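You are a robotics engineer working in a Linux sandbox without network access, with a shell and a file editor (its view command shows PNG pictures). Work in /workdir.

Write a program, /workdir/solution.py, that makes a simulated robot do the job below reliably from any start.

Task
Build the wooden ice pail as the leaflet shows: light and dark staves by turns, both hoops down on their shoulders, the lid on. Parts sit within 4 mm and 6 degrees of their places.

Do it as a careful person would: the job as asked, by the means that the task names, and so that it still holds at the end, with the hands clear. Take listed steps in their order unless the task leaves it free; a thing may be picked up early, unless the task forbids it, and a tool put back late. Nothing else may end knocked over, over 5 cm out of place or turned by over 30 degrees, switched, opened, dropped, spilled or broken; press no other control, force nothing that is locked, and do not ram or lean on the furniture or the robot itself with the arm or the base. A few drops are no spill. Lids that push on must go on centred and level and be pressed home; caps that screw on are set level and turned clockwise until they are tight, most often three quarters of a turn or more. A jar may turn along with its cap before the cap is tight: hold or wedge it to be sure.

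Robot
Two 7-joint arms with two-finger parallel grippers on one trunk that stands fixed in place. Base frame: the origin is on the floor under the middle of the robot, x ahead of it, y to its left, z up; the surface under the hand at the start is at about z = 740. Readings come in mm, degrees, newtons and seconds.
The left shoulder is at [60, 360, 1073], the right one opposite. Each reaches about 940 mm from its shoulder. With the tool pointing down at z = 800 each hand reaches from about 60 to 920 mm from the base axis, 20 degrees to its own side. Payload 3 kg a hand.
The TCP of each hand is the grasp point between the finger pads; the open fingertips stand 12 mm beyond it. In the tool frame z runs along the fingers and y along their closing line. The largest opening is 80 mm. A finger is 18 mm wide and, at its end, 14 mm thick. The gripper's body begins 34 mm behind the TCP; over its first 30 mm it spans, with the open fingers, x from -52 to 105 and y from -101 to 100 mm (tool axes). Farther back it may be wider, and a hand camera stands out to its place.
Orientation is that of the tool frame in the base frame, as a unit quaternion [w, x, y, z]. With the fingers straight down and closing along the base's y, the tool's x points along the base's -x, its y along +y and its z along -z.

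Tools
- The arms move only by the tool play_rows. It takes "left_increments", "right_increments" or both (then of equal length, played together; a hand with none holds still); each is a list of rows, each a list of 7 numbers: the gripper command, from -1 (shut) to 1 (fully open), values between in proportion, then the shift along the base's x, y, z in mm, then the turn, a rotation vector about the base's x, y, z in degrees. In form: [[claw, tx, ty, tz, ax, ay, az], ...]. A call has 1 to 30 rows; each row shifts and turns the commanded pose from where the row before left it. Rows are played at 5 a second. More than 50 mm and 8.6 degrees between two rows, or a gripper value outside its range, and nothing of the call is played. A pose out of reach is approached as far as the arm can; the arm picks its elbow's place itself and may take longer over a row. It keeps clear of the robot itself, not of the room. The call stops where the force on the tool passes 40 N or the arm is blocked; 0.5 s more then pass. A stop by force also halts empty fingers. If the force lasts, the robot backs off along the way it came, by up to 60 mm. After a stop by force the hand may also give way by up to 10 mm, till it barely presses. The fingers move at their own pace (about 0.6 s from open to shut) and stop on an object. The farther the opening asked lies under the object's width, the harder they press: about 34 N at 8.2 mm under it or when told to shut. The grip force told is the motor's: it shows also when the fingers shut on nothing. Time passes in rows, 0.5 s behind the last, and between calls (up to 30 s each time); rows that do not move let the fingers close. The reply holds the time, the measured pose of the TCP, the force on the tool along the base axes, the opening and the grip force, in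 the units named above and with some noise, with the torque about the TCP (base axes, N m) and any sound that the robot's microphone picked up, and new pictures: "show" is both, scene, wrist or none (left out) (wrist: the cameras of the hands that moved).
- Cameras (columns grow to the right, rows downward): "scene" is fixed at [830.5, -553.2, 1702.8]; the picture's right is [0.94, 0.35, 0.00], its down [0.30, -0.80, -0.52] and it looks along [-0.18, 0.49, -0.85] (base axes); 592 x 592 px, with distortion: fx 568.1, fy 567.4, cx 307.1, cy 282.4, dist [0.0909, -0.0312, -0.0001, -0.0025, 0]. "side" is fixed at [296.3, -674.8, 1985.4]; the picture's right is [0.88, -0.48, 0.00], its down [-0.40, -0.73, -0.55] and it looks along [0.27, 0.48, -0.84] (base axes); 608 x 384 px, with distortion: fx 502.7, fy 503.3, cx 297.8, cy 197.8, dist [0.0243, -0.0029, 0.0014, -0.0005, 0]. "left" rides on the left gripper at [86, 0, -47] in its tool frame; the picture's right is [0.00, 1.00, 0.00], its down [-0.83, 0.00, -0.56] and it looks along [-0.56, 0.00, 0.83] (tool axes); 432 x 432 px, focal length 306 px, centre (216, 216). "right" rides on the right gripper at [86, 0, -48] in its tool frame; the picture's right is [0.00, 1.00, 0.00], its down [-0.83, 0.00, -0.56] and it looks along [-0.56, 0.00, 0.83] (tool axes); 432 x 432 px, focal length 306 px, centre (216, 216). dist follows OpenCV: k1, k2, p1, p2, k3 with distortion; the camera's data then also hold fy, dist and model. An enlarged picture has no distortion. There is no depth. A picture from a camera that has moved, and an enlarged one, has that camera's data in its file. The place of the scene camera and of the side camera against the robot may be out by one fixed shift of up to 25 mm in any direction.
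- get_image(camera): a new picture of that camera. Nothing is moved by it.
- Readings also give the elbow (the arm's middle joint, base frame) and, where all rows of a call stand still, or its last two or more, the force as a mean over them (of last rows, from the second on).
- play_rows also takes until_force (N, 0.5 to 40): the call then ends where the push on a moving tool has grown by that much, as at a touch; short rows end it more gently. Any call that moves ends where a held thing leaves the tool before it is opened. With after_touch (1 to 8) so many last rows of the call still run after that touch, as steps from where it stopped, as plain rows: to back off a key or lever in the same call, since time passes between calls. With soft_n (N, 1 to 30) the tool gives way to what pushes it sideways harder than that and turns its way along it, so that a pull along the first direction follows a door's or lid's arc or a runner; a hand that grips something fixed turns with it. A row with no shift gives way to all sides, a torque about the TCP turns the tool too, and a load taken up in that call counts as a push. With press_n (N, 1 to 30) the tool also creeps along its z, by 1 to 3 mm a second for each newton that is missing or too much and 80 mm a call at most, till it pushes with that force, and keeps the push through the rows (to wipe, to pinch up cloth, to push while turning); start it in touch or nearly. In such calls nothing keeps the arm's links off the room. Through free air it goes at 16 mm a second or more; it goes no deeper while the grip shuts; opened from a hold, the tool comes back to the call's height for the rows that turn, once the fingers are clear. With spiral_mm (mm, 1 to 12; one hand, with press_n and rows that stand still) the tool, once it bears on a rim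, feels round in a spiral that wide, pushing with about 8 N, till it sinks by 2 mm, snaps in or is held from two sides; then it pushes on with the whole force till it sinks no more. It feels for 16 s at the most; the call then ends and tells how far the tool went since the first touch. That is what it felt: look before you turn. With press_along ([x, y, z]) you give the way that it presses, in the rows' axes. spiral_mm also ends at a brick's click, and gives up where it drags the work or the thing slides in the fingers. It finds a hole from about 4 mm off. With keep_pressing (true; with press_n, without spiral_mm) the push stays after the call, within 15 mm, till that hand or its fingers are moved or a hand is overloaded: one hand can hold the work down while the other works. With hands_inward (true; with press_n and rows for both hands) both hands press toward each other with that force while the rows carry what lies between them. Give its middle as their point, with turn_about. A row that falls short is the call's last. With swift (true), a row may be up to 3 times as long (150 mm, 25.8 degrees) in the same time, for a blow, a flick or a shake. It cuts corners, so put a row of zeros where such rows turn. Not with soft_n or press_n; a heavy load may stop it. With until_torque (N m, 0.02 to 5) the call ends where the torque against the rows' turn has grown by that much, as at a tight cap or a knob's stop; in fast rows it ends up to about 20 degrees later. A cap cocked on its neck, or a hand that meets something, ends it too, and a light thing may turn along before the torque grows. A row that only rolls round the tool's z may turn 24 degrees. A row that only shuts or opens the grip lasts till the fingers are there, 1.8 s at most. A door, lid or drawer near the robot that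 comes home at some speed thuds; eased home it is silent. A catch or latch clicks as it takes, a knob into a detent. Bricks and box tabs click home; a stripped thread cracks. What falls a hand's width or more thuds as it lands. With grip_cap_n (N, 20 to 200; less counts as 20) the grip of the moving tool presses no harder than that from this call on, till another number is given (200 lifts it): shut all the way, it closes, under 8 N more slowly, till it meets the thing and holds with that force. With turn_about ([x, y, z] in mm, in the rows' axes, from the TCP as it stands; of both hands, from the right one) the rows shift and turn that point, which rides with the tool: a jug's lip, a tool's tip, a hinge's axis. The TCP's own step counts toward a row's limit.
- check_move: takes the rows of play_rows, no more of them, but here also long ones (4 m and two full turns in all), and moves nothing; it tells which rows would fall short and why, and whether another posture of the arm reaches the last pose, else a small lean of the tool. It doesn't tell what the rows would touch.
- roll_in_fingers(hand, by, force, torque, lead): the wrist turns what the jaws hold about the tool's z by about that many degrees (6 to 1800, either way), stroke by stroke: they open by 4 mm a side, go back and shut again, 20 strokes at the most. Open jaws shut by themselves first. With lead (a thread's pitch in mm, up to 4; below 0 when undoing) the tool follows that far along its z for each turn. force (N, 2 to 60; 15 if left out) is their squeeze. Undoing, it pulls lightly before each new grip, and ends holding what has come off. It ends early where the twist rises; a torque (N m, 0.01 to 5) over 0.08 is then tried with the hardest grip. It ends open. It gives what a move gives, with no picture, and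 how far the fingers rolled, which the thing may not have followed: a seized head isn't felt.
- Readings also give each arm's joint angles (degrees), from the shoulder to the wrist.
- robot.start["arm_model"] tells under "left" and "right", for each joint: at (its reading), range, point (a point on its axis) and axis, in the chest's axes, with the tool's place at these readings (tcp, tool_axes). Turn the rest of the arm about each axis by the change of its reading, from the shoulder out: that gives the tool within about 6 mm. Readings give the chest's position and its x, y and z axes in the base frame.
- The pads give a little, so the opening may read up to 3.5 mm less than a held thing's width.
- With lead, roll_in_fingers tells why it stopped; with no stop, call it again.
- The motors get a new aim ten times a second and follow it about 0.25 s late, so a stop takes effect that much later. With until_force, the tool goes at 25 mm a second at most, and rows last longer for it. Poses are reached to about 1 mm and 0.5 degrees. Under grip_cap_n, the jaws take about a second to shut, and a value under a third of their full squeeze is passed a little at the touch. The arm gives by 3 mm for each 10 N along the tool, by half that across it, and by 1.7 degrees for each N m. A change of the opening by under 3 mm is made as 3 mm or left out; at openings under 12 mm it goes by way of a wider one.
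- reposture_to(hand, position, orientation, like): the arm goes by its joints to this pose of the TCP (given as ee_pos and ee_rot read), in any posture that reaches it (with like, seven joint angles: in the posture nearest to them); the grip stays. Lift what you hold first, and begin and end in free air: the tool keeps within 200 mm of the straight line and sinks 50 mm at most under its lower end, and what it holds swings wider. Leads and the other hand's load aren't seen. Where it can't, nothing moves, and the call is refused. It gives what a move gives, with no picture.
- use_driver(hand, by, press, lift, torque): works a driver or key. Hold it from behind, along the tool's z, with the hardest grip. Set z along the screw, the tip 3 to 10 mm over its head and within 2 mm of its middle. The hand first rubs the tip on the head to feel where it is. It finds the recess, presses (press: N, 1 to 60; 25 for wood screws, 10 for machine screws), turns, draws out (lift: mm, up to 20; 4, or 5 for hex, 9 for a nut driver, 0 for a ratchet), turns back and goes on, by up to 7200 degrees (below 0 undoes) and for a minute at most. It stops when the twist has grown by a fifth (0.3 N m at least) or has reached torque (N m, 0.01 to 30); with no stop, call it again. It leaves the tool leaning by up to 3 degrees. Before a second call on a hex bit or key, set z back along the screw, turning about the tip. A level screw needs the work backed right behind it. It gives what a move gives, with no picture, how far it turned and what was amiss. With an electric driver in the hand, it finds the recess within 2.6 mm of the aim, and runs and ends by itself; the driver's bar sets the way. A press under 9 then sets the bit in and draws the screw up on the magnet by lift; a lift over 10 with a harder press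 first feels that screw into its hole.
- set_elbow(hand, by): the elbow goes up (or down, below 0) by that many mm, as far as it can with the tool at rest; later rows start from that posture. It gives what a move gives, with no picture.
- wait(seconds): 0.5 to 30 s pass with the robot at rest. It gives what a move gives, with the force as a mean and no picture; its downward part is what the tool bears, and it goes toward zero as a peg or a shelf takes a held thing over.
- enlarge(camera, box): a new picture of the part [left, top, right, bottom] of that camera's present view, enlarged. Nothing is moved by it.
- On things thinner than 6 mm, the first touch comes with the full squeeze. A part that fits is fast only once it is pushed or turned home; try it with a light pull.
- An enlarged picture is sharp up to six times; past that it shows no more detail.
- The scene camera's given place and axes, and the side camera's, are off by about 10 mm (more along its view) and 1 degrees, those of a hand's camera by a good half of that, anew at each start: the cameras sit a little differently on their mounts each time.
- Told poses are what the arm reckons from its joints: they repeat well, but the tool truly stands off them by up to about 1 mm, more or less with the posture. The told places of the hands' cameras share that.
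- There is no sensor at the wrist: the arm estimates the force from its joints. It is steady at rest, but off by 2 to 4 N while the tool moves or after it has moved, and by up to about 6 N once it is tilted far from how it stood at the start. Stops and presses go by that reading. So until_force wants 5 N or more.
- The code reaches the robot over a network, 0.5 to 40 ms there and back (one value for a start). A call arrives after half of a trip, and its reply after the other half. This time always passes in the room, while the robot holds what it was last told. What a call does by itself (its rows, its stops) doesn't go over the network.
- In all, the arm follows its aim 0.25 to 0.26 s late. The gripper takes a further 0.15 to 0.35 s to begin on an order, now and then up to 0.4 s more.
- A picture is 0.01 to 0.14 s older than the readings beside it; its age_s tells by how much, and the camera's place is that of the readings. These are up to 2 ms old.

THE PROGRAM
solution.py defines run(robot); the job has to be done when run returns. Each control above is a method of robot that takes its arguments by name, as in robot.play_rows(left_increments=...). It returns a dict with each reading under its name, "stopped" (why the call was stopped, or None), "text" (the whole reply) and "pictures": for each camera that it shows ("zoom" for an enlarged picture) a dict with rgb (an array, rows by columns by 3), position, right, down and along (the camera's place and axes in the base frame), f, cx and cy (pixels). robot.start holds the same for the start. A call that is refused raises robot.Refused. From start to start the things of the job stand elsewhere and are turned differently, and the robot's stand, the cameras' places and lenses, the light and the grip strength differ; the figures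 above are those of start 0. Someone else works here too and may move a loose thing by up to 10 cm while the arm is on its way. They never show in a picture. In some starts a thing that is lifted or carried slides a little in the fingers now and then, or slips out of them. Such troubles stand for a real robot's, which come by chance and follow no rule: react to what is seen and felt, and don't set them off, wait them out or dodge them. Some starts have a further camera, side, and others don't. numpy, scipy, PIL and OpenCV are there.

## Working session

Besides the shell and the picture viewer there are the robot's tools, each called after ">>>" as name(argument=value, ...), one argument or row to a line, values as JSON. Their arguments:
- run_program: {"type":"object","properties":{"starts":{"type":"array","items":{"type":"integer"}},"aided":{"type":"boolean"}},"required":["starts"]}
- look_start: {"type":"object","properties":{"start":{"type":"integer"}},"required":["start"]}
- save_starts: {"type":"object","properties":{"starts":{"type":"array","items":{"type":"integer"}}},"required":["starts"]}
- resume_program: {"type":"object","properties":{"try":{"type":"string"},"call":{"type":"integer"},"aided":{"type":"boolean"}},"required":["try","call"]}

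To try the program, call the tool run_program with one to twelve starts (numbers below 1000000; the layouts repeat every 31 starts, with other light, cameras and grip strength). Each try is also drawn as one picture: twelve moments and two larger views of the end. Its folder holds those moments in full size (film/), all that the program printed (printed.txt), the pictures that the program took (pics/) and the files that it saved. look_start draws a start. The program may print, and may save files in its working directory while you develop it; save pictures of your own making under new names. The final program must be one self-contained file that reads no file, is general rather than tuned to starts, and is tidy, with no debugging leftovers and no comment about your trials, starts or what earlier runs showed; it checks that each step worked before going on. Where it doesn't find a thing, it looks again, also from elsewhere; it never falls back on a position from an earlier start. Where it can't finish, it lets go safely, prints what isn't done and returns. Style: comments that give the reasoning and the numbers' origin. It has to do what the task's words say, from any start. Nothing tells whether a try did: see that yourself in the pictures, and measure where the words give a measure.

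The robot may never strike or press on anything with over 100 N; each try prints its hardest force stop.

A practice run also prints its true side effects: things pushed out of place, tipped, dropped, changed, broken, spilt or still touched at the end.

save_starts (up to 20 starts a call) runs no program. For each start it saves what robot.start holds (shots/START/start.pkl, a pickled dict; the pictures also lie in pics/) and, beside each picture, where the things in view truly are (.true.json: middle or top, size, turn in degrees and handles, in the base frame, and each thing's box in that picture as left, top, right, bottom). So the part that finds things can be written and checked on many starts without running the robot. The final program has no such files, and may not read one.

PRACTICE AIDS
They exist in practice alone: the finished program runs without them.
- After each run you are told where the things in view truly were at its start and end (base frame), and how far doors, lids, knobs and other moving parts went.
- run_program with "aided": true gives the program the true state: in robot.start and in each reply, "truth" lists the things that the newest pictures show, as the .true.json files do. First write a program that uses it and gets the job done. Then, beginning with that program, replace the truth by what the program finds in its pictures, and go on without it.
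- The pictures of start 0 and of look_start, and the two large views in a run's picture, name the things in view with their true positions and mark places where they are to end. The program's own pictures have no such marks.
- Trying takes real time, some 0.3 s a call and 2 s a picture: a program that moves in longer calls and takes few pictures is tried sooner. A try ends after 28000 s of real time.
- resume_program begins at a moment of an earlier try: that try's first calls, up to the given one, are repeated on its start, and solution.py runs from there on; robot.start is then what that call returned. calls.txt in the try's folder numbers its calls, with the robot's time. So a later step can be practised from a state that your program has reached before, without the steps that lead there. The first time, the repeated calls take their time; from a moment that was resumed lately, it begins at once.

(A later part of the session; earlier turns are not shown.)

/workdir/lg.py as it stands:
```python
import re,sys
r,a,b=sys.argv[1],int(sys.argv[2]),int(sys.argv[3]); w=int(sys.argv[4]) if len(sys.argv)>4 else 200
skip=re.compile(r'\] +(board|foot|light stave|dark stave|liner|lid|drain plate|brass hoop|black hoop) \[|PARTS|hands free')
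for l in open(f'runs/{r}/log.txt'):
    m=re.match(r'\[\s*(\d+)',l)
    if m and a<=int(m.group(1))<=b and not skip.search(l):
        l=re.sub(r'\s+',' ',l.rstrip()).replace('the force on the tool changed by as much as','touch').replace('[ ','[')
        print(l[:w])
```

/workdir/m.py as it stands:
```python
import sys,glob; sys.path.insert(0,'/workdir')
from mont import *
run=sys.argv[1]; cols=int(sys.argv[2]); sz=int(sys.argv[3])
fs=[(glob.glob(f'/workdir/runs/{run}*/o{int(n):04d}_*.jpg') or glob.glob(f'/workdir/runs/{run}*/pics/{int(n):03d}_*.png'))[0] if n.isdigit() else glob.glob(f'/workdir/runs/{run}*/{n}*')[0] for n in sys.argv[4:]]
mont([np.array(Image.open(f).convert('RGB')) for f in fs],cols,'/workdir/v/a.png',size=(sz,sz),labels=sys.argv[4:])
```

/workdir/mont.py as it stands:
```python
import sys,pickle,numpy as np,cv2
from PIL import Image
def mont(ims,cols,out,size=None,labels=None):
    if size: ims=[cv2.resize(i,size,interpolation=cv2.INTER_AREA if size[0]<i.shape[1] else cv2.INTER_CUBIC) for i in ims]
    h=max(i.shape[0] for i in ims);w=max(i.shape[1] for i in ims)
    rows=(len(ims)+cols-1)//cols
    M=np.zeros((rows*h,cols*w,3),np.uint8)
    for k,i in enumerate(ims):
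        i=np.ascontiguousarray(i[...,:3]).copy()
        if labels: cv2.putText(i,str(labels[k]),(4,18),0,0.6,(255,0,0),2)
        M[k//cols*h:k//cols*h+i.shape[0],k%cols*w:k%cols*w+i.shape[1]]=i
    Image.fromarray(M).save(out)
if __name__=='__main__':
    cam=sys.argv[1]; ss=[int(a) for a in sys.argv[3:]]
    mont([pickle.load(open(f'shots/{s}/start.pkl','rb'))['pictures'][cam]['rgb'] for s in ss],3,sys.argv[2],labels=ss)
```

View /workdir/runs/041_start72/film.png

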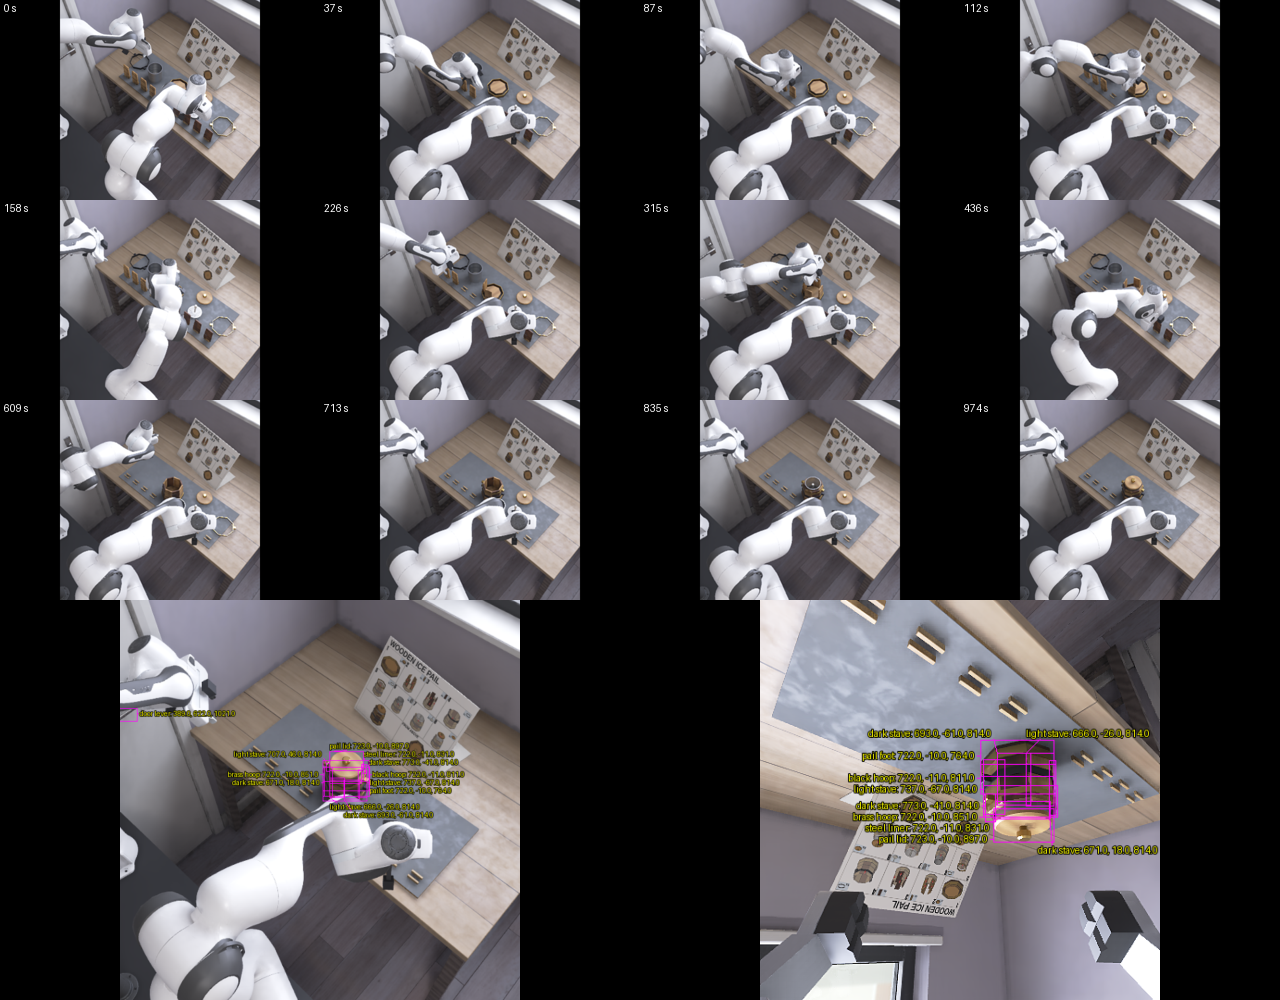

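>>> run_program(
  starts=[73,74,75,76,77,78,79,80,81,82,83,84],
)

```text
start 73: the program ran to its end; ended at 824 s after 522 calls; force stops 0; side effects: none; picture: runs/042_start73/film.png
truly, at the start (base frame, mm): pail foot middle [770.0, -78.0, 764.0], turned -90.0 degrees; light stave middle [625.0, 27.0, 804.0], turned -90.0 degrees; dark stave middle [624.0, -183.0, 804.0], turned -90.0 degrees; light stave middle [625.0, 110.0, 804.0], turned -90.0 degrees; dark stave middle [624.0, -266.0, 804.0], turned -90.0 degrees; light stave middle [625.0, 193.0, 804.0], turned -90.0 degrees; dark stave middle [624.0, -349.0, 804.0], turned -90.0 degrees; light stave middle [625.0, 276.0, 804.0], turned -90.0 degrees; dark stave middle [624.0, -432.0, 804.0], turned -90.0 degrees; black hoop middle [796.0, 298.0, 757.0], turned -175.0 degrees; brass hoop middle [793.0, -459.0, 755.0], turned -108.0 degrees; steel liner middle [734.0, 133.0, 801.0], turned 130.0 degrees; drain plate middle [581.0, -69.0, 793.0], turned -81.0 degrees; pail lid middle [842.0, -236.0, 770.0], turned -90.0 degrees; grey work board middle [740.0, -78.0, 750.0], turned -90.0 degrees; door lever middle [389.0, 572.0, 1021.0], turned to -0.0 degrees (shut 0.0, open 40.0)
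truly, at the end (base frame, mm): pail foot middle [714.0, -37.0, 764.0], turned -77.0 degrees; light stave middle [657.0, -50.0, 814.0], turned -77.0 degrees; dark stave middle [665.0, -6.0, 814.0], turned -122.0 degrees; light stave middle [701.0, 20.0, 814.0], turned -167.0 degrees; dark stave middle [683.0, -86.0, 814.0], turned -32.0 degrees; light stave middle [727.0, -94.0, 814.0], turned 13.0 degrees; dark stave middle [745.0, 13.0, 814.0], turned 148.0 degrees; light stave middle [771.0, -24.0, 814.0], turned 103.0 degrees; dark stave middle [764.0, -68.0, 814.0], turned 58.0 degrees; black hoop middle [715.0, -37.0, 811.0], turned -167.0 degrees; brass hoop middle [715.0, -37.0, 851.0], turned -167.0 degrees; steel liner middle [714.0, -37.0, 831.0], turned 133.0 degrees; drain plate middle [714.0, -37.0, 827.0], turned -79.0 degrees; pail lid middle [714.0, -37.0, 897.0], turned -101.0 degrees; door lever middle [389.0, 572.0, 1021.0], turned to -0.0 degrees (shut 0.0, open 40.0)
truly, parts that move: door lever turns from 0 (shut) to 40 (open) degrees: -0 at the start, -0 to -0 on the way, -0 at the end
The pail is built.
calls 522 pics 114 robot time 820.9 real 1197 cpu 115 elbows 394.0 -458.1

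start 74: the program ran to its end; ended at 856 s after 546 calls; force stops 0; side effects: none; picture: runs/042_start74/film.png
truly, at the start (base frame, mm): pail foot middle [799.0, -21.0, 764.0], turned 175.0 degrees; light stave middle [614.0, 77.0, 804.0], turned -90.0 degrees; dark stave middle [615.0, -133.0, 804.0], turned -90.0 degrees; light stave middle [614.0, 160.0, 804.0], turned -90.0 degrees; dark stave middle [615.0, -216.0, 804.0], turned -90.0 degrees; light stave middle [613.0, 243.0, 804.0], turned -90.0 degrees; dark stave middle [615.0, -299.0, 804.0], turned -90.0 degrees; light stave middle [613.0, 326.0, 804.0], turned -90.0 degrees; dark stave middle [616.0, -382.0, 804.0], turned -90.0 degrees; black hoop middle [791.0, 363.0, 757.0], turned 47.0 degrees; brass hoop middle [766.0, -382.0, 755.0], turned -6.0 degrees; steel liner middle [795.0, 161.0, 801.0], turned 156.0 degrees; drain plate middle [709.0, -192.0, 793.0], turned -90.0 degrees; pail lid middle [832.0, -205.0, 770.0], turned -169.0 degrees; grey work board middle [730.0, -27.0, 750.0], turned -90.0 degrees
truly, at the end (base frame, mm): pail foot middle [728.0, -18.0, 764.0], turned -167.0 degrees; light stave middle [671.0, -32.0, 814.0], turned -77.0 degrees; dark stave middle [679.0, 12.0, 814.0], turned -122.0 degrees; light stave middle [715.0, 38.0, 814.0], turned -167.0 degrees; dark stave middle [697.0, -68.0, 814.0], turned -32.0 degrees; light stave middle [741.0, -75.0, 814.0], turned 13.0 degrees; dark stave middle [778.0, -50.0, 814.0], turned 58.0 degrees; light stave middle [785.0, -5.0, 814.0], turned 104.0 degrees; dark stave middle [759.0, 31.0, 814.0], turned 149.0 degrees; black hoop middle [729.0, -19.0, 811.0], turned -77.0 degrees;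 brass hoop middle [728.0, -19.0, 851.0], turned 103.0 degrees; steel liner middle [729.0, -19.0, 831.0], turned 170.0 degrees; drain plate middle [729.0, -18.0, 827.0], turned -77.0 degrees; pail lid middle [729.0, -18.0, 897.0], turned -160.0 degrees; door lever middle [389.0, 622.0, 1021.0], turned to -0.0 degrees (shut 0.0, open 40.0)
truly, parts that move: door lever turns from 0 (shut) to 40 (open) degrees: -0 at the start, -0 to -0 on the way, -0 at the end
The pail is built.
calls 546 pics 118 robot time 853.0 real 1191 cpu 119 elbows 426.0 -423.2

start 75: the program ran to its end; ended at 282 s after 174 calls; force stops 0; side effects: none; picture: runs/042_start75/film.png
truly, at the start (base frame, mm): pail foot middle [765.0, -29.0, 764.0], turned -90.0 degrees; light stave middle [619.0, 74.0, 804.0], turned -90.0 degrees; dark stave middle [621.0, -136.0, 804.0], turned -90.0 degrees; light stave middle [618.0, 157.0, 804.0], turned -90.0 degrees; dark stave middle [621.0, -219.0, 804.0], turned -90.0 degrees; light stave middle [617.0, 240.0, 804.0], turned -90.0 degrees; dark stave middle [622.0, -302.0, 804.0], turned -90.0 degrees; light stave middle [617.0, 323.0, 804.0], turned -90.0 degrees; dark stave middle [623.0, -385.0, 804.0], turned -90.0 degrees; black hoop middle [807.0, 353.0, 757.0], turned -29.0 degrees; brass hoop middle [758.0, -381.0, 755.0], turned -85.0 degrees; steel liner middle [716.0, 165.0, 801.0], turned 28.0 degrees; drain plate middle [715.0, -195.0, 793.0], turned -90.0 degrees; pail lid middle [839.0, -187.0, 770.0], turned -90.0 degrees; door lever middle [389.0, 622.0, 1021.0], turned to -0.0 degrees (shut 0.0, open 40.0)
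truly, at the end (base frame, mm): pail foot middle [765.0, -29.0, 764.0], turned -90.0 degrees; light stave middle [619.0, 74.0, 804.0], turned -90.0 degrees; dark stave middle [621.0, -136.0, 804.0], turned -90.0 degrees; light stave middle [618.0, 157.0, 804.0], turned -90.0 degrees; dark stave middle [621.0, -219.0, 804.0], turned -90.0 degrees; light stave middle [617.0, 240.0, 804.0], turned -90.0 degrees; dark stave middle [622.0, -302.0, 804.0], turned -90.0 degrees; light stave middle [617.0, 323.0, 804.0], turned -90.0 degrees; dark stave middle [623.0, -385.0, 804.0], turned -90.0 degrees; black hoop middle [807.0, 353.0, 757.0], turned -29.0 degrees; brass hoop middle [758.0, -381.0, 755.0], turned -85.0 degrees; steel liner middle [716.0, 165.0, 801.0], turned 28.0 degrees; drain plate middle [715.0, -195.0, 793.0], turned -90.0 degrees; pail lid middle [839.0, -187.0, 770.0], turned -90.0 degrees; door lever middle [389.0, 622.0, 1021.0], turned to -0.0 degrees (shut 0.0, open 40.0)
truly, parts that move: door lever turns from 0 (shut) to 40 (open) degrees: -0 at the start, -0 to -0 on the way, -0 at the end
Not finished: the parts were not all found.  Not on the pail: any part
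calls 174 pics 50 robot time 281.6 real 254 cpu 23 elbows 403.9 -431.2

start 76: the program ran to its end; ended at 876 s after 554 calls; force stops 0; side effects: none; picture: runs/042_start76/film.png
truly, at the start (base frame, mm): pail foot middle [818.0, 76.0, 764.0], turned -93.0 degrees; light stave middle [678.0, 188.0, 804.0], turned -93.0 degrees; dark stave middle [668.0, -21.0, 804.0], turned -93.0 degrees; light stave middle [682.0, 271.0, 804.0], turned -93.0 degrees; dark stave middle [664.0, -104.0, 804.0], turned -93.0 degrees; light stave middle [686.0, 354.0, 804.0], turned -93.0 degrees; dark stave middle [660.0, -187.0, 804.0], turned -93.0 degrees; light stave middle [690.0, 437.0, 804.0], turned -93.0 degrees; dark stave middle [656.0, -270.0, 804.0], turned -93.0 degrees; black hoop middle [836.0, 429.0, 757.0], turned 163.0 degrees; brass hoop middle [812.0, -295.0, 755.0], turned -93.0 degrees; steel liner middle [826.0, 262.0, 801.0], turned -151.0 degrees; drain plate middle [758.0, -86.0, 793.0], turned -93.0 degrees; pail lid middle [882.0, -85.0, 770.0], turned -93.0 degrees; door lever middle [439.0, 722.0, 1021.0], turned to -0.0 degrees (shut 0.0, open 40.0)
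truly, at the end (base frame, mm): pail foot middle [706.0, 87.0, 764.0], turned -55.0 degrees; light stave middle [658.0, 54.0, 814.0], turned -55.0 degrees; dark stave middle [649.0, 97.0, 814.0], turned -100.0 degrees; light stave middle [673.0, 135.0, 814.0], turned -145.0 degrees; dark stave middle [696.0, 30.0, 814.0], turned -10.0 degrees; light stave middle [740.0, 39.0, 814.0], turned 35.0 degrees; dark stave middle [764.0, 77.0, 814.0], turned 80.0 degrees; light stave middle [754.0, 121.0, 814.0], turned 125.0 degrees; dark stave middle [717.0, 145.0, 814.0], turned 170.0 degrees; black hoop middle [707.0, 87.0, 811.0], turned 125.0 degrees; brass hoop middle [706.0, 87.0, 851.0], turned -55.0 degrees; steel liner middle [707.0, 87.0, 831.0], turned -166.0 degrees; drain plate middle [707.0, 87.0, 827.0], turned -82.0 degrees; pail lid middle [707.0, 87.0, 897.0], turned -108.0 degrees; door lever middle [439.0, 722.0, 1021.0], turned to -0.0 degrees (shut 0.0, open 40.0)
truly, parts that move: door lever turns from 0 (shut) to 40 (open) degrees: -0 at the start, -0 to -0 on the way, -0 at the end
The pail is built.
calls 554 pics 119 robot time 873.1 real 1270 cpu 124 elbows 474.9 -412.9

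start 77: the program ran to its end; ended at 985 s after 604 calls; force stops 0; side effects: none; picture: runs/042_start77/film.png
truly, at the start (base frame, mm): pail foot middle [779.0, -81.0, 764.0], turned -91.0 degrees; light stave middle [635.0, 26.0, 804.0], turned -91.0 degrees; dark stave middle [632.0, -184.0, 804.0], turned -91.0 degrees; light stave middle [636.0, 109.0, 804.0], turned -91.0 degrees; dark stave middle [630.0, -267.0, 804.0], turned -91.0 degrees; light stave middle [638.0, 192.0, 804.0], turned -91.0 degrees; dark stave middle [629.0, -350.0, 804.0], turned -91.0 degrees; light stave middle [639.0, 275.0, 804.0], turned -91.0 degrees; dark stave middle [627.0, -433.0, 804.0], turned -91.0 degrees; black hoop middle [813.0, 299.0, 757.0], turned 27.0 degrees; brass hoop middle [771.0, -413.0, 755.0], turned -126.0 degrees; steel liner middle [759.0, 92.0, 801.0], turned 6.0 degrees; drain plate middle [597.0, -80.0, 793.0], turned 154.0 degrees; pail lid middle [848.0, -240.0, 770.0], turned -91.0 degrees; grey work board middle [749.0, -80.0, 750.0], turned -91.0 degrees; door lever middle [389.0, 572.0, 1021.0], turned to -0.0 degrees (shut 0.0, open 40.0)
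truly, at the end (base frame, mm): pail foot middle [692.0, -78.0, 764.0], turned -83.0 degrees; light stave middle [634.0, -85.0, 814.0], turned -83.0 degrees; dark stave middle [646.0, -42.0, 814.0], turned -128.0 degrees; light stave middle [684.0, -20.0, 814.0], turned -172.0 degrees; dark stave middle [656.0, -124.0, 814.0], turned -38.0 degrees; light stave middle [699.0, -136.0, 814.0], turned 7.0 degrees; dark stave middle [727.0, -32.0, 814.0], turned 143.0 degrees; light stave middle [750.0, -70.0, 814.0], turned 98.0 degrees; dark stave middle [739.0, -113.0, 814.0], turned 53.0 degrees; black hoop middle [692.0, -79.0, 811.0], turned 8.0 degrees; brass hoop middle [692.0, -78.0, 851.0], turned -173.0 degrees; steel liner middle [692.0, -78.0, 831.0], turned 8.0 degrees; drain plate middle [692.0, -78.0, 827.0], turned 156.0 degrees; pail lid middle [693.0, -78.0, 897.0], turned -84.0 degrees; door lever middle [389.0, 572.0, 1021.0], turned to -0.0 degrees (shut 0.0, open 40.0)
truly, parts that move: door lever turns from 0 (shut) to 40 (open) degrees: -0 at the start, -0 to -0 on the way, -0 at the end
Setback: the brass hoop is not where it was.
The pail is built.
calls 604 pics 130 robot time 982.0 real 1521 cpu 222 elbows 412.1 -489.0

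start 78: the program ran to its end; ended at 797 s after 520 calls; force stops 0; side effects: none; picture: runs/042_start78/film.png
truly, at the start (base frame, mm): pail foot middle [782.0, -26.0, 764.0], turned -89.0 degrees; light stave middle [634.0, 75.0, 804.0], turned -89.0 degrees; dark stave middle [640.0, -134.0, 804.0], turned -89.0 degrees; light stave middle [632.0, 158.0, 804.0], turned -89.0 degrees; dark stave middle [642.0, -217.0, 804.0], turned -89.0 degrees; light stave middle [630.0, 241.0, 804.0], turned -89.0 degrees; dark stave middle [644.0, -300.0, 804.0], turned -89.0 degrees; light stave middle [628.0, 324.0, 804.0], turned -89.0 degrees; dark stave middle [646.0, -383.0, 804.0], turned -89.0 degrees; black hoop middle [786.0, 342.0, 757.0], turned 136.0 degrees; brass hoop middle [817.0, -390.0, 755.0], turned 25.0 degrees; steel liner middle [753.0, 153.0, 801.0], turned 33.0 degrees; drain plate middle [735.0, -192.0, 793.0], turned -89.0 degrees; pail lid middle [858.0, -182.0, 770.0], turned -89.0 degrees; grey work board middle [753.0, -27.0, 750.0], turned -89.0 degrees; door lever middle [389.0, 622.0, 1021.0], turned to -0.0 degrees (shut 0.0, open 40.0)
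truly, at the end (base frame, mm): pail foot middle [717.0, -28.0, 764.0], turned -80.0 degrees; light stave middle [660.0, -39.0, 814.0], turned -79.0 degrees; dark stave middle [669.0, 5.0, 814.0], turned -125.0 degrees; light stave middle [706.0, 29.0, 814.0], turned -170.0 degrees; dark stave middle [684.0, -76.0, 814.0], turned -35.0 degrees; light stave middle [728.0, -86.0, 814.0], turned 10.0 degrees; dark stave middle [765.0, -62.0, 814.0], turned 55.0 degrees; light stave middle [775.0, -18.0, 814.0], turned 100.0 degrees; dark stave middle [750.0, 20.0, 814.0], turned 145.0 degrees; black hoop middle [718.0, -28.0, 811.0], turned -169.0 degrees; brass hoop middle [717.0, -28.0, 851.0], turned 10.0 degrees; steel liner middle [717.0, -28.0, 831.0], turned 36.0 degrees; drain plate middle [718.0, -28.0, 827.0], turned -78.0 degrees; pail lid middle [717.0, -28.0, 897.0], turned -76.0 degrees; door lever middle [389.0, 622.0, 1021.0], turned to -0.0 degrees (shut 0.0, open 40.0)
truly, parts that move: door lever turns from 0 (shut) to 40 (open) degrees: -0 at the start, -0 to -0 on the way, -0 at the end
The pail is built.
calls 520 pics 114 robot time 794.6 real 1071 cpu 109 elbows 430.9 -424.0

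start 79: the program ran to its end; ended at 813 s after 521 calls; force stops 0; side effects: none; picture: runs/042_start79/film.png
truly, at the start (base frame, mm): pail foot middle [772.0, -80.0, 764.0], turned -91.0 degrees; light stave middle [628.0, 27.0, 804.0], turned -91.0 degrees; dark stave middle [625.0, -183.0, 804.0], turned -91.0 degrees; light stave middle [629.0, 110.0, 804.0], turned -91.0 degrees; dark stave middle [624.0, -266.0, 804.0], turned -91.0 degrees; light stave middle [630.0, 193.0, 804.0], turned -91.0 degrees; dark stave middle [623.0, -349.0, 804.0], turned -91.0 degrees; light stave middle [631.0, 276.0, 804.0], turned -91.0 degrees; dark stave middle [621.0, -432.0, 804.0], turned -91.0 degrees; black hoop middle [805.0, 276.0, 757.0], turned -20.0 degrees; brass hoop middle [787.0, -399.0, 755.0], turned -1.0 degrees; steel liner middle [824.0, 79.0, 801.0], turned -91.0 degrees; drain plate middle [718.0, -245.0, 793.0], turned -91.0 degrees; pail lid middle [842.0, -239.0, 770.0], turned -91.0 degrees; door lever middle [389.0, 572.0, 1021.0], turned to -0.0 degrees (shut 0.0, open 40.0); grey work board middle [742.0, -80.0, 750.0], turned -91.0 degrees
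truly, at the end (base frame, mm): pail foot middle [690.0, -80.0, 764.0], turned -82.0 degrees; light stave middle [633.0, -90.0, 814.0], turned -82.0 degrees; dark stave middle [644.0, -46.0, 814.0], turned -126.0 degrees; light stave middle [682.0, -23.0, 814.0], turned -171.0 degrees; dark stave middle [656.0, -128.0, 814.0], turned -36.0 degrees; light stave middle [699.0, -139.0, 814.0], turned 9.0 degrees; dark stave middle [725.0, -33.0, 814.0], turned 144.0 degrees; light stave middle [749.0, -72.0, 814.0], turned 99.0 degrees; dark stave middle [738.0, -115.0, 814.0], turned 54.0 degrees; black hoop middle [691.0, -81.0, 811.0], turned -81.0 degrees; brass hoop middle [691.0, -81.0, 851.0], turned 99.0 degrees; steel liner middle [690.0, -80.0, 831.0], turned -88.0 degrees; drain plate middle [689.0, -81.0, 827.0], turned -100.0 degrees; pail lid middle [690.0, -80.0, 897.0], turned -80.0 degrees; door lever middle [389.0, 572.0, 1021.0], turned to -0.0 degrees (shut 0.0, open 40.0)
truly, parts that move: door lever turns from 0 (shut) to 40 (open) degrees: -0 at the start, -0 to -0 on the way, -0 at the end
The pail is built.
calls 521 pics 114 robot time 810.6 real 1161 cpu 111 elbows 401.3 -488.0

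start 80: the program ran to its end; ended at 856 s after 548 calls; force stops 0; side effects: none; picture: runs/042_start80/film.png
truly, at the start (base frame, mm): pail foot middle [770.0, -28.0, 764.0], turned -90.0 degrees; light stave middle [625.0, 77.0, 804.0], turned -90.0 degrees; dark stave middle [624.0, -133.0, 804.0], turned -90.0 degrees; light stave middle [625.0, 160.0, 804.0], turned -90.0 degrees; dark stave middle [624.0, -216.0, 804.0], turned -90.0 degrees; light stave middle [625.0, 243.0, 804.0], turned -90.0 degrees; dark stave middle [624.0, -299.0, 804.0], turned -90.0 degrees; light stave middle [625.0, 326.0, 804.0], turned -90.0 degrees; dark stave middle [624.0, -382.0, 804.0], turned -90.0 degrees; black hoop middle [793.0, 310.0, 757.0], turned 54.0 degrees; brass hoop middle [790.0, -346.0, 755.0], turned 0.0 degrees; steel liner middle [820.0, 132.0, 801.0], turned -90.0 degrees; drain plate middle [718.0, -193.0, 793.0], turned -90.0 degrees; pail lid middle [842.0, -186.0, 770.0], turned -90.0 degrees; grey work board middle [740.0, -28.0, 750.0], turned -90.0 degrees
truly, at the end (base frame, mm): pail foot middle [722.0, -28.0, 764.0], turned -76.0 degrees; light stave middle [665.0, -41.0, 814.0], turned -76.0 degrees; dark stave middle [672.0, 3.0, 814.0], turned -121.0 degrees; light stave middle [708.0, 29.0, 814.0], turned -166.0 degrees; dark stave middle [692.0, -78.0, 814.0], turned -31.0 degrees; light stave middle [736.0, -85.0, 814.0], turned 13.0 degrees; dark stave middle [772.0, -58.0, 814.0], turned 59.0 degrees; light stave middle [779.0, -14.0, 814.0], turned 104.0 degrees; dark stave middle [752.0, 22.0, 814.0], turned 149.0 degrees; black hoop middle [723.0, -28.0, 811.0], turned -76.0 degrees; brass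 hoop middle [722.0, -28.0, 851.0], turned 104.0 degrees; steel liner middle [723.0, -28.0, 831.0], turned -72.0 degrees; drain plate middle [723.0, -27.0, 827.0], turned -76.0 degrees; pail lid middle [722.0, -28.0, 897.0], turned -77.0 degrees; door lever middle [389.0, 622.0, 1021.0], turned to -0.0 degrees (shut 0.0, open 40.0)
truly, parts that move: door lever turns from 0 (shut) to 40 (open) degrees: -0 at the start, -0 to -0 on the way, -0 at the end
The pail is built.
calls 548 pics 118 robot time 853.6 real 1195 cpu 121 elbows 432.2 -415.0

start 81: the program ran to its end; ended at 806 s after 519 calls; force stops 0; side effects: none; picture: runs/042_start81/film.png
truly, at the start (base frame, mm): pail foot middle [760.0, -48.0, 764.0], turned -92.0 degrees; light stave middle [617.0, 62.0, 804.0], turned -92.0 degrees; dark stave middle [611.0, -148.0, 804.0], turned -92.0 degrees; light stave middle [620.0, 145.0, 804.0], turned -92.0 degrees; dark stave middle [609.0, -231.0, 804.0], turned -92.0 degrees; light stave middle [622.0, 227.0, 804.0], turned -92.0 degrees; dark stave middle [606.0, -314.0, 804.0], turned -92.0 degrees; light stave middle [625.0, 310.0, 804.0], turned -92.0 degrees; dark stave middle [604.0, -397.0, 804.0], turned -92.0 degrees; black hoop middle [763.0, 282.0, 757.0], turned -178.0 degrees; brass hoop middle [763.0, -378.0, 755.0], turned -171.0 degrees; steel liner middle [746.0, 137.0, 801.0], turned 172.0 degrees; drain plate middle [694.0, -220.0, 793.0], turned -57.0 degrees; pail lid middle [827.0, -208.0, 770.0], turned -92.0 degrees; grey work board middle [730.0, -47.0, 750.0], turned -92.0 degrees
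truly, at the end (base frame, mm): pail foot middle [712.0, -45.0, 764.0], turned -78.0 degrees; light stave middle [655.0, -57.0, 814.0], turned -77.0 degrees; dark stave middle [663.0, -12.0, 814.0], turned -123.0 degrees; light stave middle [700.0, 13.0, 814.0], turned -168.0 degrees; dark stave middle [680.0, -94.0, 814.0], turned -33.0 degrees; light stave middle [724.0, -101.0, 814.0], turned 12.0 degrees; dark stave middle [743.0, 5.0, 814.0], turned 147.0 degrees; light stave middle [769.0, -32.0, 814.0], turned 102.0 degrees; dark stave middle [761.0, -76.0, 814.0], turned 57.0 degrees; black hoop middle [712.0, -45.0, 811.0], turned -168.0 degrees; brass hoop middle [712.0, -44.0, 851.0], turned -168.0 degrees; steel liner middle [712.0, -44.0, 831.0], turned 166.0 degrees; drain plate middle [712.0, -45.0, 827.0], turned -43.0 degrees; pail lid middle [712.0, -45.0, 897.0], turned -80.0 degrees; door lever middle [389.0, 622.0, 1021.0], turned to -0.0 degrees (shut 0.0, open 40.0)
truly, parts that move: door lever turns from 0 (shut) to 40 (open) degrees: -0 at the start, -0 to -0 on the way, -0 at the end
The pail is built.
calls 519 pics 114 robot time 802.5 real 1118 cpu 112 elbows 400.1 -444.0

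start 82: the program ran to its end; ended at 1071 s after 645 calls; force stops 0; side effects: none; picture: runs/042_start82/film.png
truly, at the start (base frame, mm): pail foot middle [797.0, -4.0, 764.0], turned 69.0 degrees; light stave middle [618.0, 75.0, 804.0], turned -91.0 degrees; dark stave middle [615.0, -135.0, 804.0], turned -91.0 degrees; light stave middle [619.0, 158.0, 804.0], turned -91.0 degrees; dark stave middle [614.0, -218.0, 804.0], turned -91.0 degrees; light stave middle [620.0, 241.0, 804.0], turned -91.0 degrees; dark stave middle [613.0, -301.0, 804.0], turned -91.0 degrees; light stave middle [621.0, 324.0, 804.0], turned -91.0 degrees; dark stave middle [612.0, -384.0, 804.0], turned -91.0 degrees; black hoop middle [763.0, 364.0, 757.0], turned -31.0 degrees; brass hoop middle [790.0, -400.0, 755.0], turned 109.0 degrees; steel liner middle [743.0, 170.0, 801.0], turned -138.0 degrees; drain plate middle [708.0, -196.0, 793.0], turned -91.0 degrees; pail lid middle [857.0, -198.0, 770.0], turned 84.0 degrees; door lever middle [389.0, 622.0, 1021.0], turned to -0.0 degrees (shut 0.0, open 40.0); grey work board middle [732.0, -31.0, 750.0], turned -91.0 degrees
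truly, at the end (base frame, mm): pail foot middle [732.0, -20.0, 764.0], turned 60.0 degrees; light stave middle [676.0, -35.0, 814.0], turned -75.0 degrees; dark stave middle [682.0, 10.0, 814.0], turned -120.0 degrees; light stave middle [718.0, 36.0, 814.0], turned -165.0 degrees; dark stave middle [703.0, -70.0, 814.0], turned -30.0 degrees; light stave middle [788.0, -5.0, 814.0], turned 105.0 degrees; dark stave middle [783.0, -49.0, 814.0], turned 60.0 degrees; light stave middle [748.0, -76.0, 814.0], turned 15.0 degrees; dark stave middle [761.0, 31.0, 814.0], turned 150.0 degrees; black hoop middle [733.0, -20.0, 811.0], turned 15.0 degrees; brass hoop middle [733.0, -19.0, 851.0], turned -165.0 degrees; steel liner middle [733.0, -19.0, 831.0], turned -123.0 degrees; drain plate middle [733.0, -20.0, 827.0], turned -86.0 degrees; pail lid middle [732.0, -19.0, 897.0], turned 97.0 degrees; door lever middle [389.0, 622.0, 1021.0], turned to -0.0 degrees (shut 0.0, open 40.0)
truly, parts that move: door lever turns from 0 (shut) to 40 (open) degrees: -0 at the start, -0 to -0 on the way, -0 at the end
Setback: the black hoop does not go in.
Setback: the liner is not where it was.
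The pail is built.
calls 645 pics 139 robot time 1068.1 real 1705 cpu 327 elbows 432.0 -439.0

start 83: the program ran to its end; ended at 756 s after 428 calls; force stops 0; side effects: pail stave1 on the floor; picture: runs/042_start83/film.png
truly, at the start (base frame, mm): pail foot middle [757.0, 11.0, 764.0], turned -89.0 degrees; light stave middle [609.0, 112.0, 804.0], turned -89.0 degrees; dark stave middle [614.0, -98.0, 804.0], turned -89.0 degrees; light stave middle [607.0, 195.0, 804.0], turned -89.0 degrees; dark stave middle [616.0, -181.0, 804.0], turned -89.0 degrees; light stave middle [605.0, 278.0, 804.0], turned -89.0 degrees; dark stave middle [618.0, -264.0, 804.0], turned -89.0 degrees; light stave middle [603.0, 361.0, 804.0], turned -89.0 degrees; dark stave middle [620.0, -347.0, 804.0], turned -89.0 degrees; black hoop middle [791.0, 340.0, 757.0], turned -149.0 degrees; brass hoop middle [754.0, -324.0, 755.0], turned 131.0 degrees; steel liner middle [803.0, 172.0, 801.0], turned -89.0 degrees; drain plate middle [709.0, -155.0, 793.0], turned -89.0 degrees; pail lid middle [833.0, -145.0, 770.0], turned -89.0 degrees; door lever middle [389.0, 622.0, 1021.0], turned to -0.0 degrees (shut 0.0, open 40.0); grey work board middle [727.0, 10.0, 750.0], turned -89.0 degrees
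truly, at the end (base frame, mm): pail foot middle [725.0, 3.0, 764.0], turned -69.0 degrees; light stave middle [671.0, -17.0, 814.0], turned -69.0 degrees; dark stave middle [652.0, -537.0, 6.0], turned 90.0 degrees; light stave middle [705.0, 58.0, 814.0], turned -159.0 degrees; dark stave middle [672.0, 28.0, 814.0], turned -114.0 degrees; light stave middle [747.0, -51.0, 814.0], turned 21.0 degrees; dark stave middle [702.0, -50.0, 814.0], turned -24.0 degrees; light stave middle [780.0, 23.0, 814.0], turned 111.0 degrees; dark stave middle [750.0, 57.0, 814.0], turned 156.0 degrees; black hoop middle [791.0, 340.0, 757.0], turned -149.0 degrees; brass hoop middle [754.0, -324.0, 755.0], turned 131.0 degrees; steel liner middle [803.0, 172.0, 801.0], turned -89.0 degrees; drain plate middle [709.0, -155.0, 793.0], turned -89.0 degrees; pail lid middle [833.0, -145.0, 770.0], turned -89.0 degrees; door lever middle [389.0, 622.0, 1021.0], turned to -0.0 degrees (shut 0.0, open 40.0)
truly, parts that move: door lever turns from 0 (shut) to 40 (open) degrees: -0 at the start, -0 to -0 on the way, -0 at the end; door turns from 0 (shut) to 100 (open) degrees: 0 at the start, 0 to 0 on the way, 0 at the end
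Setback: the right arm was stopped on its way: stopped in row 8 (right hand): the held thing left the tool; the commanded pose is now the measured one.
Setback: the dark stave is not where it was.
Not finished: the dark stave is not found.  Not on the pail: dark stave, black hoop, brass hoop, liner, drain plate, lid
calls 428 pics 98 robot time 755.5 real 1991 cpu 997 elbows 404.0 -397.1

start 84: the program ran to its end; ended at 907 s after 560 calls; force stops 0; side effects: none; picture: runs/042_start84/film.png
truly, at the start (base frame, mm): pail foot middle [820.0, -21.0, 764.0], turned 76.0 degrees; light stave middle [609.0, 80.0, 804.0], turned -89.0 degrees; dark stave middle [613.0, -130.0, 804.0], turned -89.0 degrees; light stave middle [608.0, 163.0, 804.0], turned -89.0 degrees; dark stave middle [614.0, -213.0, 804.0], turned -89.0 degrees; light stave middle [606.0, 246.0, 804.0], turned -89.0 degrees; dark stave middle [616.0, -296.0, 804.0], turned -89.0 degrees; light stave middle [605.0, 329.0, 804.0], turned -89.0 degrees; dark stave middle [617.0, -379.0, 804.0], turned -89.0 degrees; black hoop middle [762.0, 340.0, 757.0], turned -22.0 degrees; brass hoop middle [762.0, -331.0, 755.0], turned -170.0 degrees; steel liner middle [804.0, 138.0, 801.0], turned -89.0 degrees; drain plate middle [708.0, -189.0, 793.0], turned -89.0 degrees; pail lid middle [831.0, -179.0, 770.0], turned -89.0 degrees; grey work board middle [727.0, -23.0, 750.0], turned -89.0 degrees
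truly, at the end (base frame, mm): pail foot middle [714.0, -41.0, 764.0], turned 56.0 degrees; light stave middle [657.0, -54.0, 814.0], turned -78.0 degrees; dark stave middle [666.0, -9.0, 814.0], turned -124.0 degrees; light stave middle [702.0, 16.0, 814.0], turned -168.0 degrees; dark stave middle [682.0, -90.0, 814.0], turned -33.0 degrees; light stave middle [726.0, -99.0, 814.0], turned 12.0 degrees; dark stave middle [747.0, 7.0, 814.0], turned 147.0 degrees; light stave middle [771.0, -29.0, 814.0], turned 102.0 degrees; dark stave middle [763.0, -73.0, 814.0], turned 57.0 degrees; black hoop middle [715.0, -41.0, 811.0], turned 12.0 degrees; brass hoop middle [715.0, -42.0, 851.0], turned -168.0 degrees; steel liner middle [715.0, -42.0, 831.0], turned -74.0 degrees; drain plate middle [714.0, -41.0, 827.0], turned -101.0 degrees; pail lid middle [714.0, -41.0, 897.0], turned -74.0 degrees; door lever middle [389.0, 672.0, 1021.0], turned to -0.0 degrees (shut 0.0, open 40.0)
truly, parts that move: door lever turns from 0 (shut) to 40 (open) degrees: -0 at the start, -0 to -0 on the way, -0 at the end
Setback: the left arm was stopped on its way: stopped in row 7 (left hand): the held thing left the tool; the commanded pose is now the measured one.
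The pail is built.
calls 560 pics 122 robot time 903.7 real 1471 cpu 218 elbows 422.0 -414.1
```

```bash
cd /workdir; cut -c1-260 runs/042_start75/log.txt | head -30; echo; grep -n "SETBACK" runs/042_*/log.txt | cut -c1-220
```

```text
[  16 t  19.7]  foot [760.   -39.75 749.     0.     0.     0.  ] [0.7, 0.34, 0.29, 0.41]
[  43 t  64.9]  calib False [array([0.5 , 0.55, 0.25, 0.02, 0.05, 0.  ]), array([ 0.2 , -0.  ,  6.41,  0.05,  0.01, -0.05])] [760.   -39.75 749.     0.     0.     0.  ] [0.93, 0.88, 0.87, 0.9, 0.4, 0.46, 0.44, 0.41]
[  58 t  89.5]  foot [760.   -39.75 749.     0.     0.     0.  ] [0.63, 0.38, 0.4, 0.28]
[  86 t 135.2]  calib False [array([0.5 , 0.55, 0.25, 0.02, 0.05, 0.  ]), array([ 0.2 , -0.  ,  6.41,  0.05,  0.01, -0.05])] [760.   -39.75 749.     0.     0.     0.  ] [0.92, 0.88, 0.87, 0.9, 0.39, 0.45, 0.44, 0.4]
[ 101 t 159.6]  foot [760.   -39.75 749.     0.     0.     0.  ] [0.75, 0.37, 0.4, 0.27]
[ 128 t 203.7]  calib False [array([0.5 , 0.55, 0.25, 0.02, 0.05, 0.  ]), array([ 0.2 , -0.  ,  6.41,  0.05,  0.01, -0.05])] [760.   -39.75 749.     0.     0.     0.  ] [0.92, 0.88, 0.88, 0.89, 0.4, 0.45, 0.44, 0.39]
[ 143 t 228.7]  foot [760.   -31.75 749.     0.     0.     0.  ] [0.81, 0.36, 0.31, 0.39]
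[ 170 t 273.5]  calib False [array([0.5 , 0.55, 0.25, 0.02, 0.05, 0.  ]), array([ 0.2 , -0.  ,  6.41,  0.05,  0.01, -0.05])] [760.   -31.75 749.     0.     0.     0.  ] [0.93, 0.89, 0.87, 0.9, 0.4, 0.44, 0.44, 0.93]
[ 170 t 273.5]  SETBACK in survey the parts were not all found []
[ 174 t 281.6] hands free

runs/042_start75/log.txt:9:[ 170 t 273.5]  SETBACK in survey the parts were not all found []
runs/042_start77/log.txt:157:[ 441 t 692.0]    SETBACK in take the brass hoop is not where it was []
runs/042_start82/log.txt:139:[ 407 t 621.7]   SETBACK in add the black hoop does not go in []
runs/042_start82/log.txt:185:[ 518 t 840.5]    SETBACK in take the liner is not where it was []
runs/042_start83/log.txt:84:[ 222 t 350.2]    SETBACK in lift the right arm was stopped on its way: stopped in row 8 (right hand): the held thing left the tool; the commanded pose is now the measured one []
runs/042_start83/log.txt:142:[ 356 t 571.1]     SETBACK in take the dark stave is not where it was []
runs/042_start84/log.txt:149:[ 431 t 670.7]    SETBACK in lift the left arm was stopped on its way: stopped in row 7 (left hand): the held thing left the tool; the commanded pose is now the measured one []
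```

```bash
cd /workdir && python lg.py 042_start83 225 430 230 | head -70
```

```text
[249 t 385.3] again dark stave found [518.91 396.52 791.58] lean 5 xz -0.07 [0.67, 0.64, 0.64, 0.61, 0.61, 0.6]
[249 t 385.3] === add dark stave
[250 t 385.3] plan dark stave right dislike 0 slot 135 [677.38 25.9 ] yaw 91>66 tilt 0>0 stretch 497 638 []
[254 t 420.8] look dark stave True [622.5 -180.29 749.63 0.04 0.23 -178.42] [0.8, 0.8, 0.8]
[258 t 425.9] look dark stave True [622.52 -180.54 749.34 -0.02 0.19 -178.47] [0.81, 0.79]
[260 t 429.3] took dark stave w 8.0 f 23.0 inhand [0.77 -0.17 -0.04 -0.17 0.04 -0.15] [] F [1.5, -0.1, -1.1]
[275 t 452.5] STOP row 8 (right hand): touch [-0.8, -0.2, 0.6] [674.5, 27.8, 860.3] w 8.0 []
[275 t 452.5] lower True off [-0.1 -1.12 -0.21 -0.13 0.04 0.1 ] F [-0.8, -0.2, 0.6] [-0.16, -0.25, 0.12]
[283 t 461.5] === add dark stave
[284 t 461.5] plan dark stave right dislike 0 slot -135 [704.15 -42.91] yaw 92>156 tilt 0>0 stretch 480 627 []
[288 t 469.1] look dark stave True [624.28 -263.26 749.47 0.02 0.19 -178.39] [0.8, 0.8]
[292 t 474.2] look dark stave True [624.64 -263.33 749.35 -0.04 0.19 -178.41] [0.81, 0.78]
[294 t 477.6] took dark stave w 8.0 f 23.2 inhand [0.64 0.27 -0.15 0.22 -0.04 -0.13] [] F [1.6, -0.4, 1.4]
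[309 t 501.2] STOP row 8 (right hand): touch [1.2, -0.9, 0.1] [702.1, -46.5, 860.2] w 8.0 []
[309 t 501.2] lower True off [-0.76 0.74 -0.15 0.08 -0.24 0.15] F [1.2, -0.9, 0.1] [0.0, -0.01, 0.09]
[317 t 510.7] === add dark stave
[318 t 510.7] plan dark stave right dislike 6 slot 45 [746.68 52.09] yaw 92>-24 tilt 22>22 stretch 481 677 []
[322 t 517.8] look dark stave True [626.81 -346.48 749.45 0.05 0.06 -178.43] [0.82, 0.82]
[326 t 522.9] look dark stave True [626.6 -346.3 749.31 0.04 0.16 -178.48] [0.82, 0.79]
[328 t 526.2] took dark stave w 7.7 f 23.1 inhand [-0.58 0.28 0.73 0.1 -0.25 0.19] [] F [-0.4, 0.2, -0.1]
[343 t 552.0] STOP row 9 (right hand): touch [1.0, -0.3, 1.0] [748.0, 54.7, 863.2] w 7.7 []
[343 t 552.0] lower True off [0.19 -0.59 -0.14 -0.24 -0.03 -0.07] F [1.0, -0.3, 1.0] [-0.09, 0.13, 0.09]
[351 t 562.0] === add dark stave
[351 t 562.0] plan none dark stave
[351 t 562.0] ASIDE dark stave [518.91 396.52 791.58] lean 5
[352 t 562.0] plan dark stave left dislike 0 slot 129 [603.51 -35.92] yaw -101>-120 tilt 5>-0 stretch 363 581 []
[356 t 571.1] look dark stave False [528.57 391.83 736.64 -5.48 4.75 168.75] [0.11, 0.2]
[356 t 571.1] SETBACK in take the dark stave is not where it was []
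[382 t 634.6] closer dark stave False 0.46 [0.22]
[382 t 634.6] again dark stave LOST [518.91 396.52 791.58] lean 5 xz -0.07 [0.67, 0.67, 0.65, 0.64, 0.64, 0.64]
[403 t 693.1] closer dark stave False 0.42 [0.22]
[403 t 693.1] again dark stave LOST [518.91 396.52 791.58] lean 5 xz -0.07 [0.61, 0.61, 0.53, 0.51, 0.51, 0.51]
[424 t 750.0] closer dark stave False 0.45 [0.39]
[424 t 750.0] again dark stave LOST [518.91 396.52 791.58] lean 5 xz -0.07 [0.62, 0.6, 0.59, 0.59, 0.57, 0.57]
```

```bash
cd /workdir && python lg.py 042_start83 205 250 260; ls runs/042_start83 | head -80 | tr '\n' ' '; sed -n 215,226p runs/042_start83/calls.txt | cut -c1-600; python m.py 042_start75 4 480 20 23 26 29 34 37 40 43; ls runs/042_start75 | tr '\n' ' '
```

```text
[209 t 329.5] === add dark stave
[210 t 329.5] plan dark stave right dislike 0 slot 135 [677.56 25.54] yaw 91>66 tilt 0>0 stretch 527 638 []
[214 t 337.8] look dark stave True [620.19 -97.27 749.71 0.02 0.22 -178.4 ] [0.85, 0.85]
[218 t 343.0] look dark stave True [620.37 -97.72 749.67 -0.06 0.15 -178.48] [0.85, 0.82]
[220 t 346.4] took dark stave w 8.0 f 23.0 inhand [-0.03 0.6 -0.77 0.04 0.15 -0.06] [] F [0.0, 0.4, 0.5]
[222 t 350.2] STOP row 8 (right hand): the held thing left the tool; the commanded [1.4, 0.9, -0.7] [615.8, -98.6, 982.1] w 0.0 [236.0, -335.0, 1347.0] [-7.2, 19.9, 34.9, 109.8, -13.4, 54.5, -57.3] ['heard: thud']
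[222 t 350.2] SETBACK in lift the right arm was stopped on its way: stopped in row 8 (right hand): the held thing left the tool; the commanded pose is now the measured one []
[223 t 350.9] TEXT ['heard: thud']
[249 t 385.3] again dark stave found [518.91 396.52 791.58] lean 5 xz -0.07 [0.67, 0.64, 0.64, 0.61, 0.61, 0.6]
[249 t 385.3] === add dark stave
[250 t 385.3] plan dark stave right dislike 0 slot 135 [677.38 25.9 ] yaw 91>66 tilt 0>0 stretch 497 638 []
calls.txt cases.pkl film film.png log.txt o0006_survey.jpg o0009_survey.jpg o0013_survey.jpg o0016_survey.jpg o0020_survey.jpg o0023_survey.jpg o0026_survey.jpg o0029_survey.jpg o0034_survey.jpg o0037_survey.jpg o0040_survey.jpg o0043_survey.jpg o0050_look.jpg o0054_look.jpg o0061_meas.jpg o0062_meas.jpg o0066_meas.jpg o0078_insp.jpg o0079_insp.jpg o0084_look.jpg o0088_look.jpg o0096_meas.jpg o0106_insp.jpg o0107_insp.jpg o0112_look.jpg o0116_look.jpg o0123_meas.jpg o0124_meas.jpg o0128_meas.jpg o0140_insp.jpg o0141_insp.jpg o0146_look.jpg o0150_look.jpg o0157_meas.jpg o0158_meas.jpg o0162_meas.jpg o0174_insp.jpg o0175_insp.jpg o0180_look.jpg o0184_look.jpg o0191_meas.jpg o0192_meas.jpg o0196_meas.jpg o0208_insp.jpg o0209_insp.jpg o0214_look.jpg o0218_look.jpg o0232_survey.jpg o0235_survey.jpg o0240_survey.jpg o0243_survey.jpg o0245_survey.jpg o0249_survey.jpg o0254_look.jpg o0258_look.jpg o0265_meas.jpg o0266_meas.jpg o0270_meas.jpg o0282_insp.jpg o0283_insp.jpg o0288_look.jpg o0292_look.jpg o0299_meas.jpg o0300_meas.jpg o0304_meas.jpg o0316_insp.jpg o0317_insp.jpg o0322_look.jpg o0326_look.jpg o0333_meas.jpg o0334_meas.jpg o0338_meas.jpg o0350_insp.jpg o0351_insp.jpg o0356_look.jpg 215 339.4 s play_rows
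216 341.9 s play_rows
217 343.0 s wait
218 343.0 s enlarge
219 345.3 s play_rows
220 346.4 s play_rows
221 348.2 s play_rows
222 350.2 s play_rows
223 350.9 s play_rows
224 352.0 s play_rows
225 353.6 s play_rows
226 354.7 s play_rows
calls.txt cases.pkl film film.png log.txt o0006_fail.jpg o0009_fail.jpg o0013_fail.jpg o0016_fail.jpg o0020_fail.jpg o0023_fail.jpg o0026_fail.jpg o0029_fail.jpg o0034_fail.jpg o0037_fail.jpg o0040_fail.jpg o0043_fail.jpg o0048_fail.jpg o0051_fail.jpg o0055_fail.jpg o0058_fail.jpg o0063_fail.jpg o0066_fail.jpg o0069_fail.jpg o0072_fail.jpg o0077_fail.jpg o0080_fail.jpg o0083_fail.jpg o0086_fail.jpg o0091_fail.jpg o0094_fail.jpg o0098_fail.jpg o0101_fail.jpg o0105_fail.jpg o0108_fail.jpg o0111_fail.jpg o0114_fail.jpg o0119_fail.jpg o0122_fail.jpg o0125_fail.jpg o0128_fail.jpg o0133_fail.jpg o0136_fail.jpg o0140_fail.jpg o0143_fail.jpg o0147_fail.jpg o0150_fail.jpg o0153_fail.jpg o0156_fail.jpg o0161_fail.jpg o0164_fail.jpg o0167_fail.jpg o0170_fail.jpg pics pics.pkl printed.txt solution.py 
```

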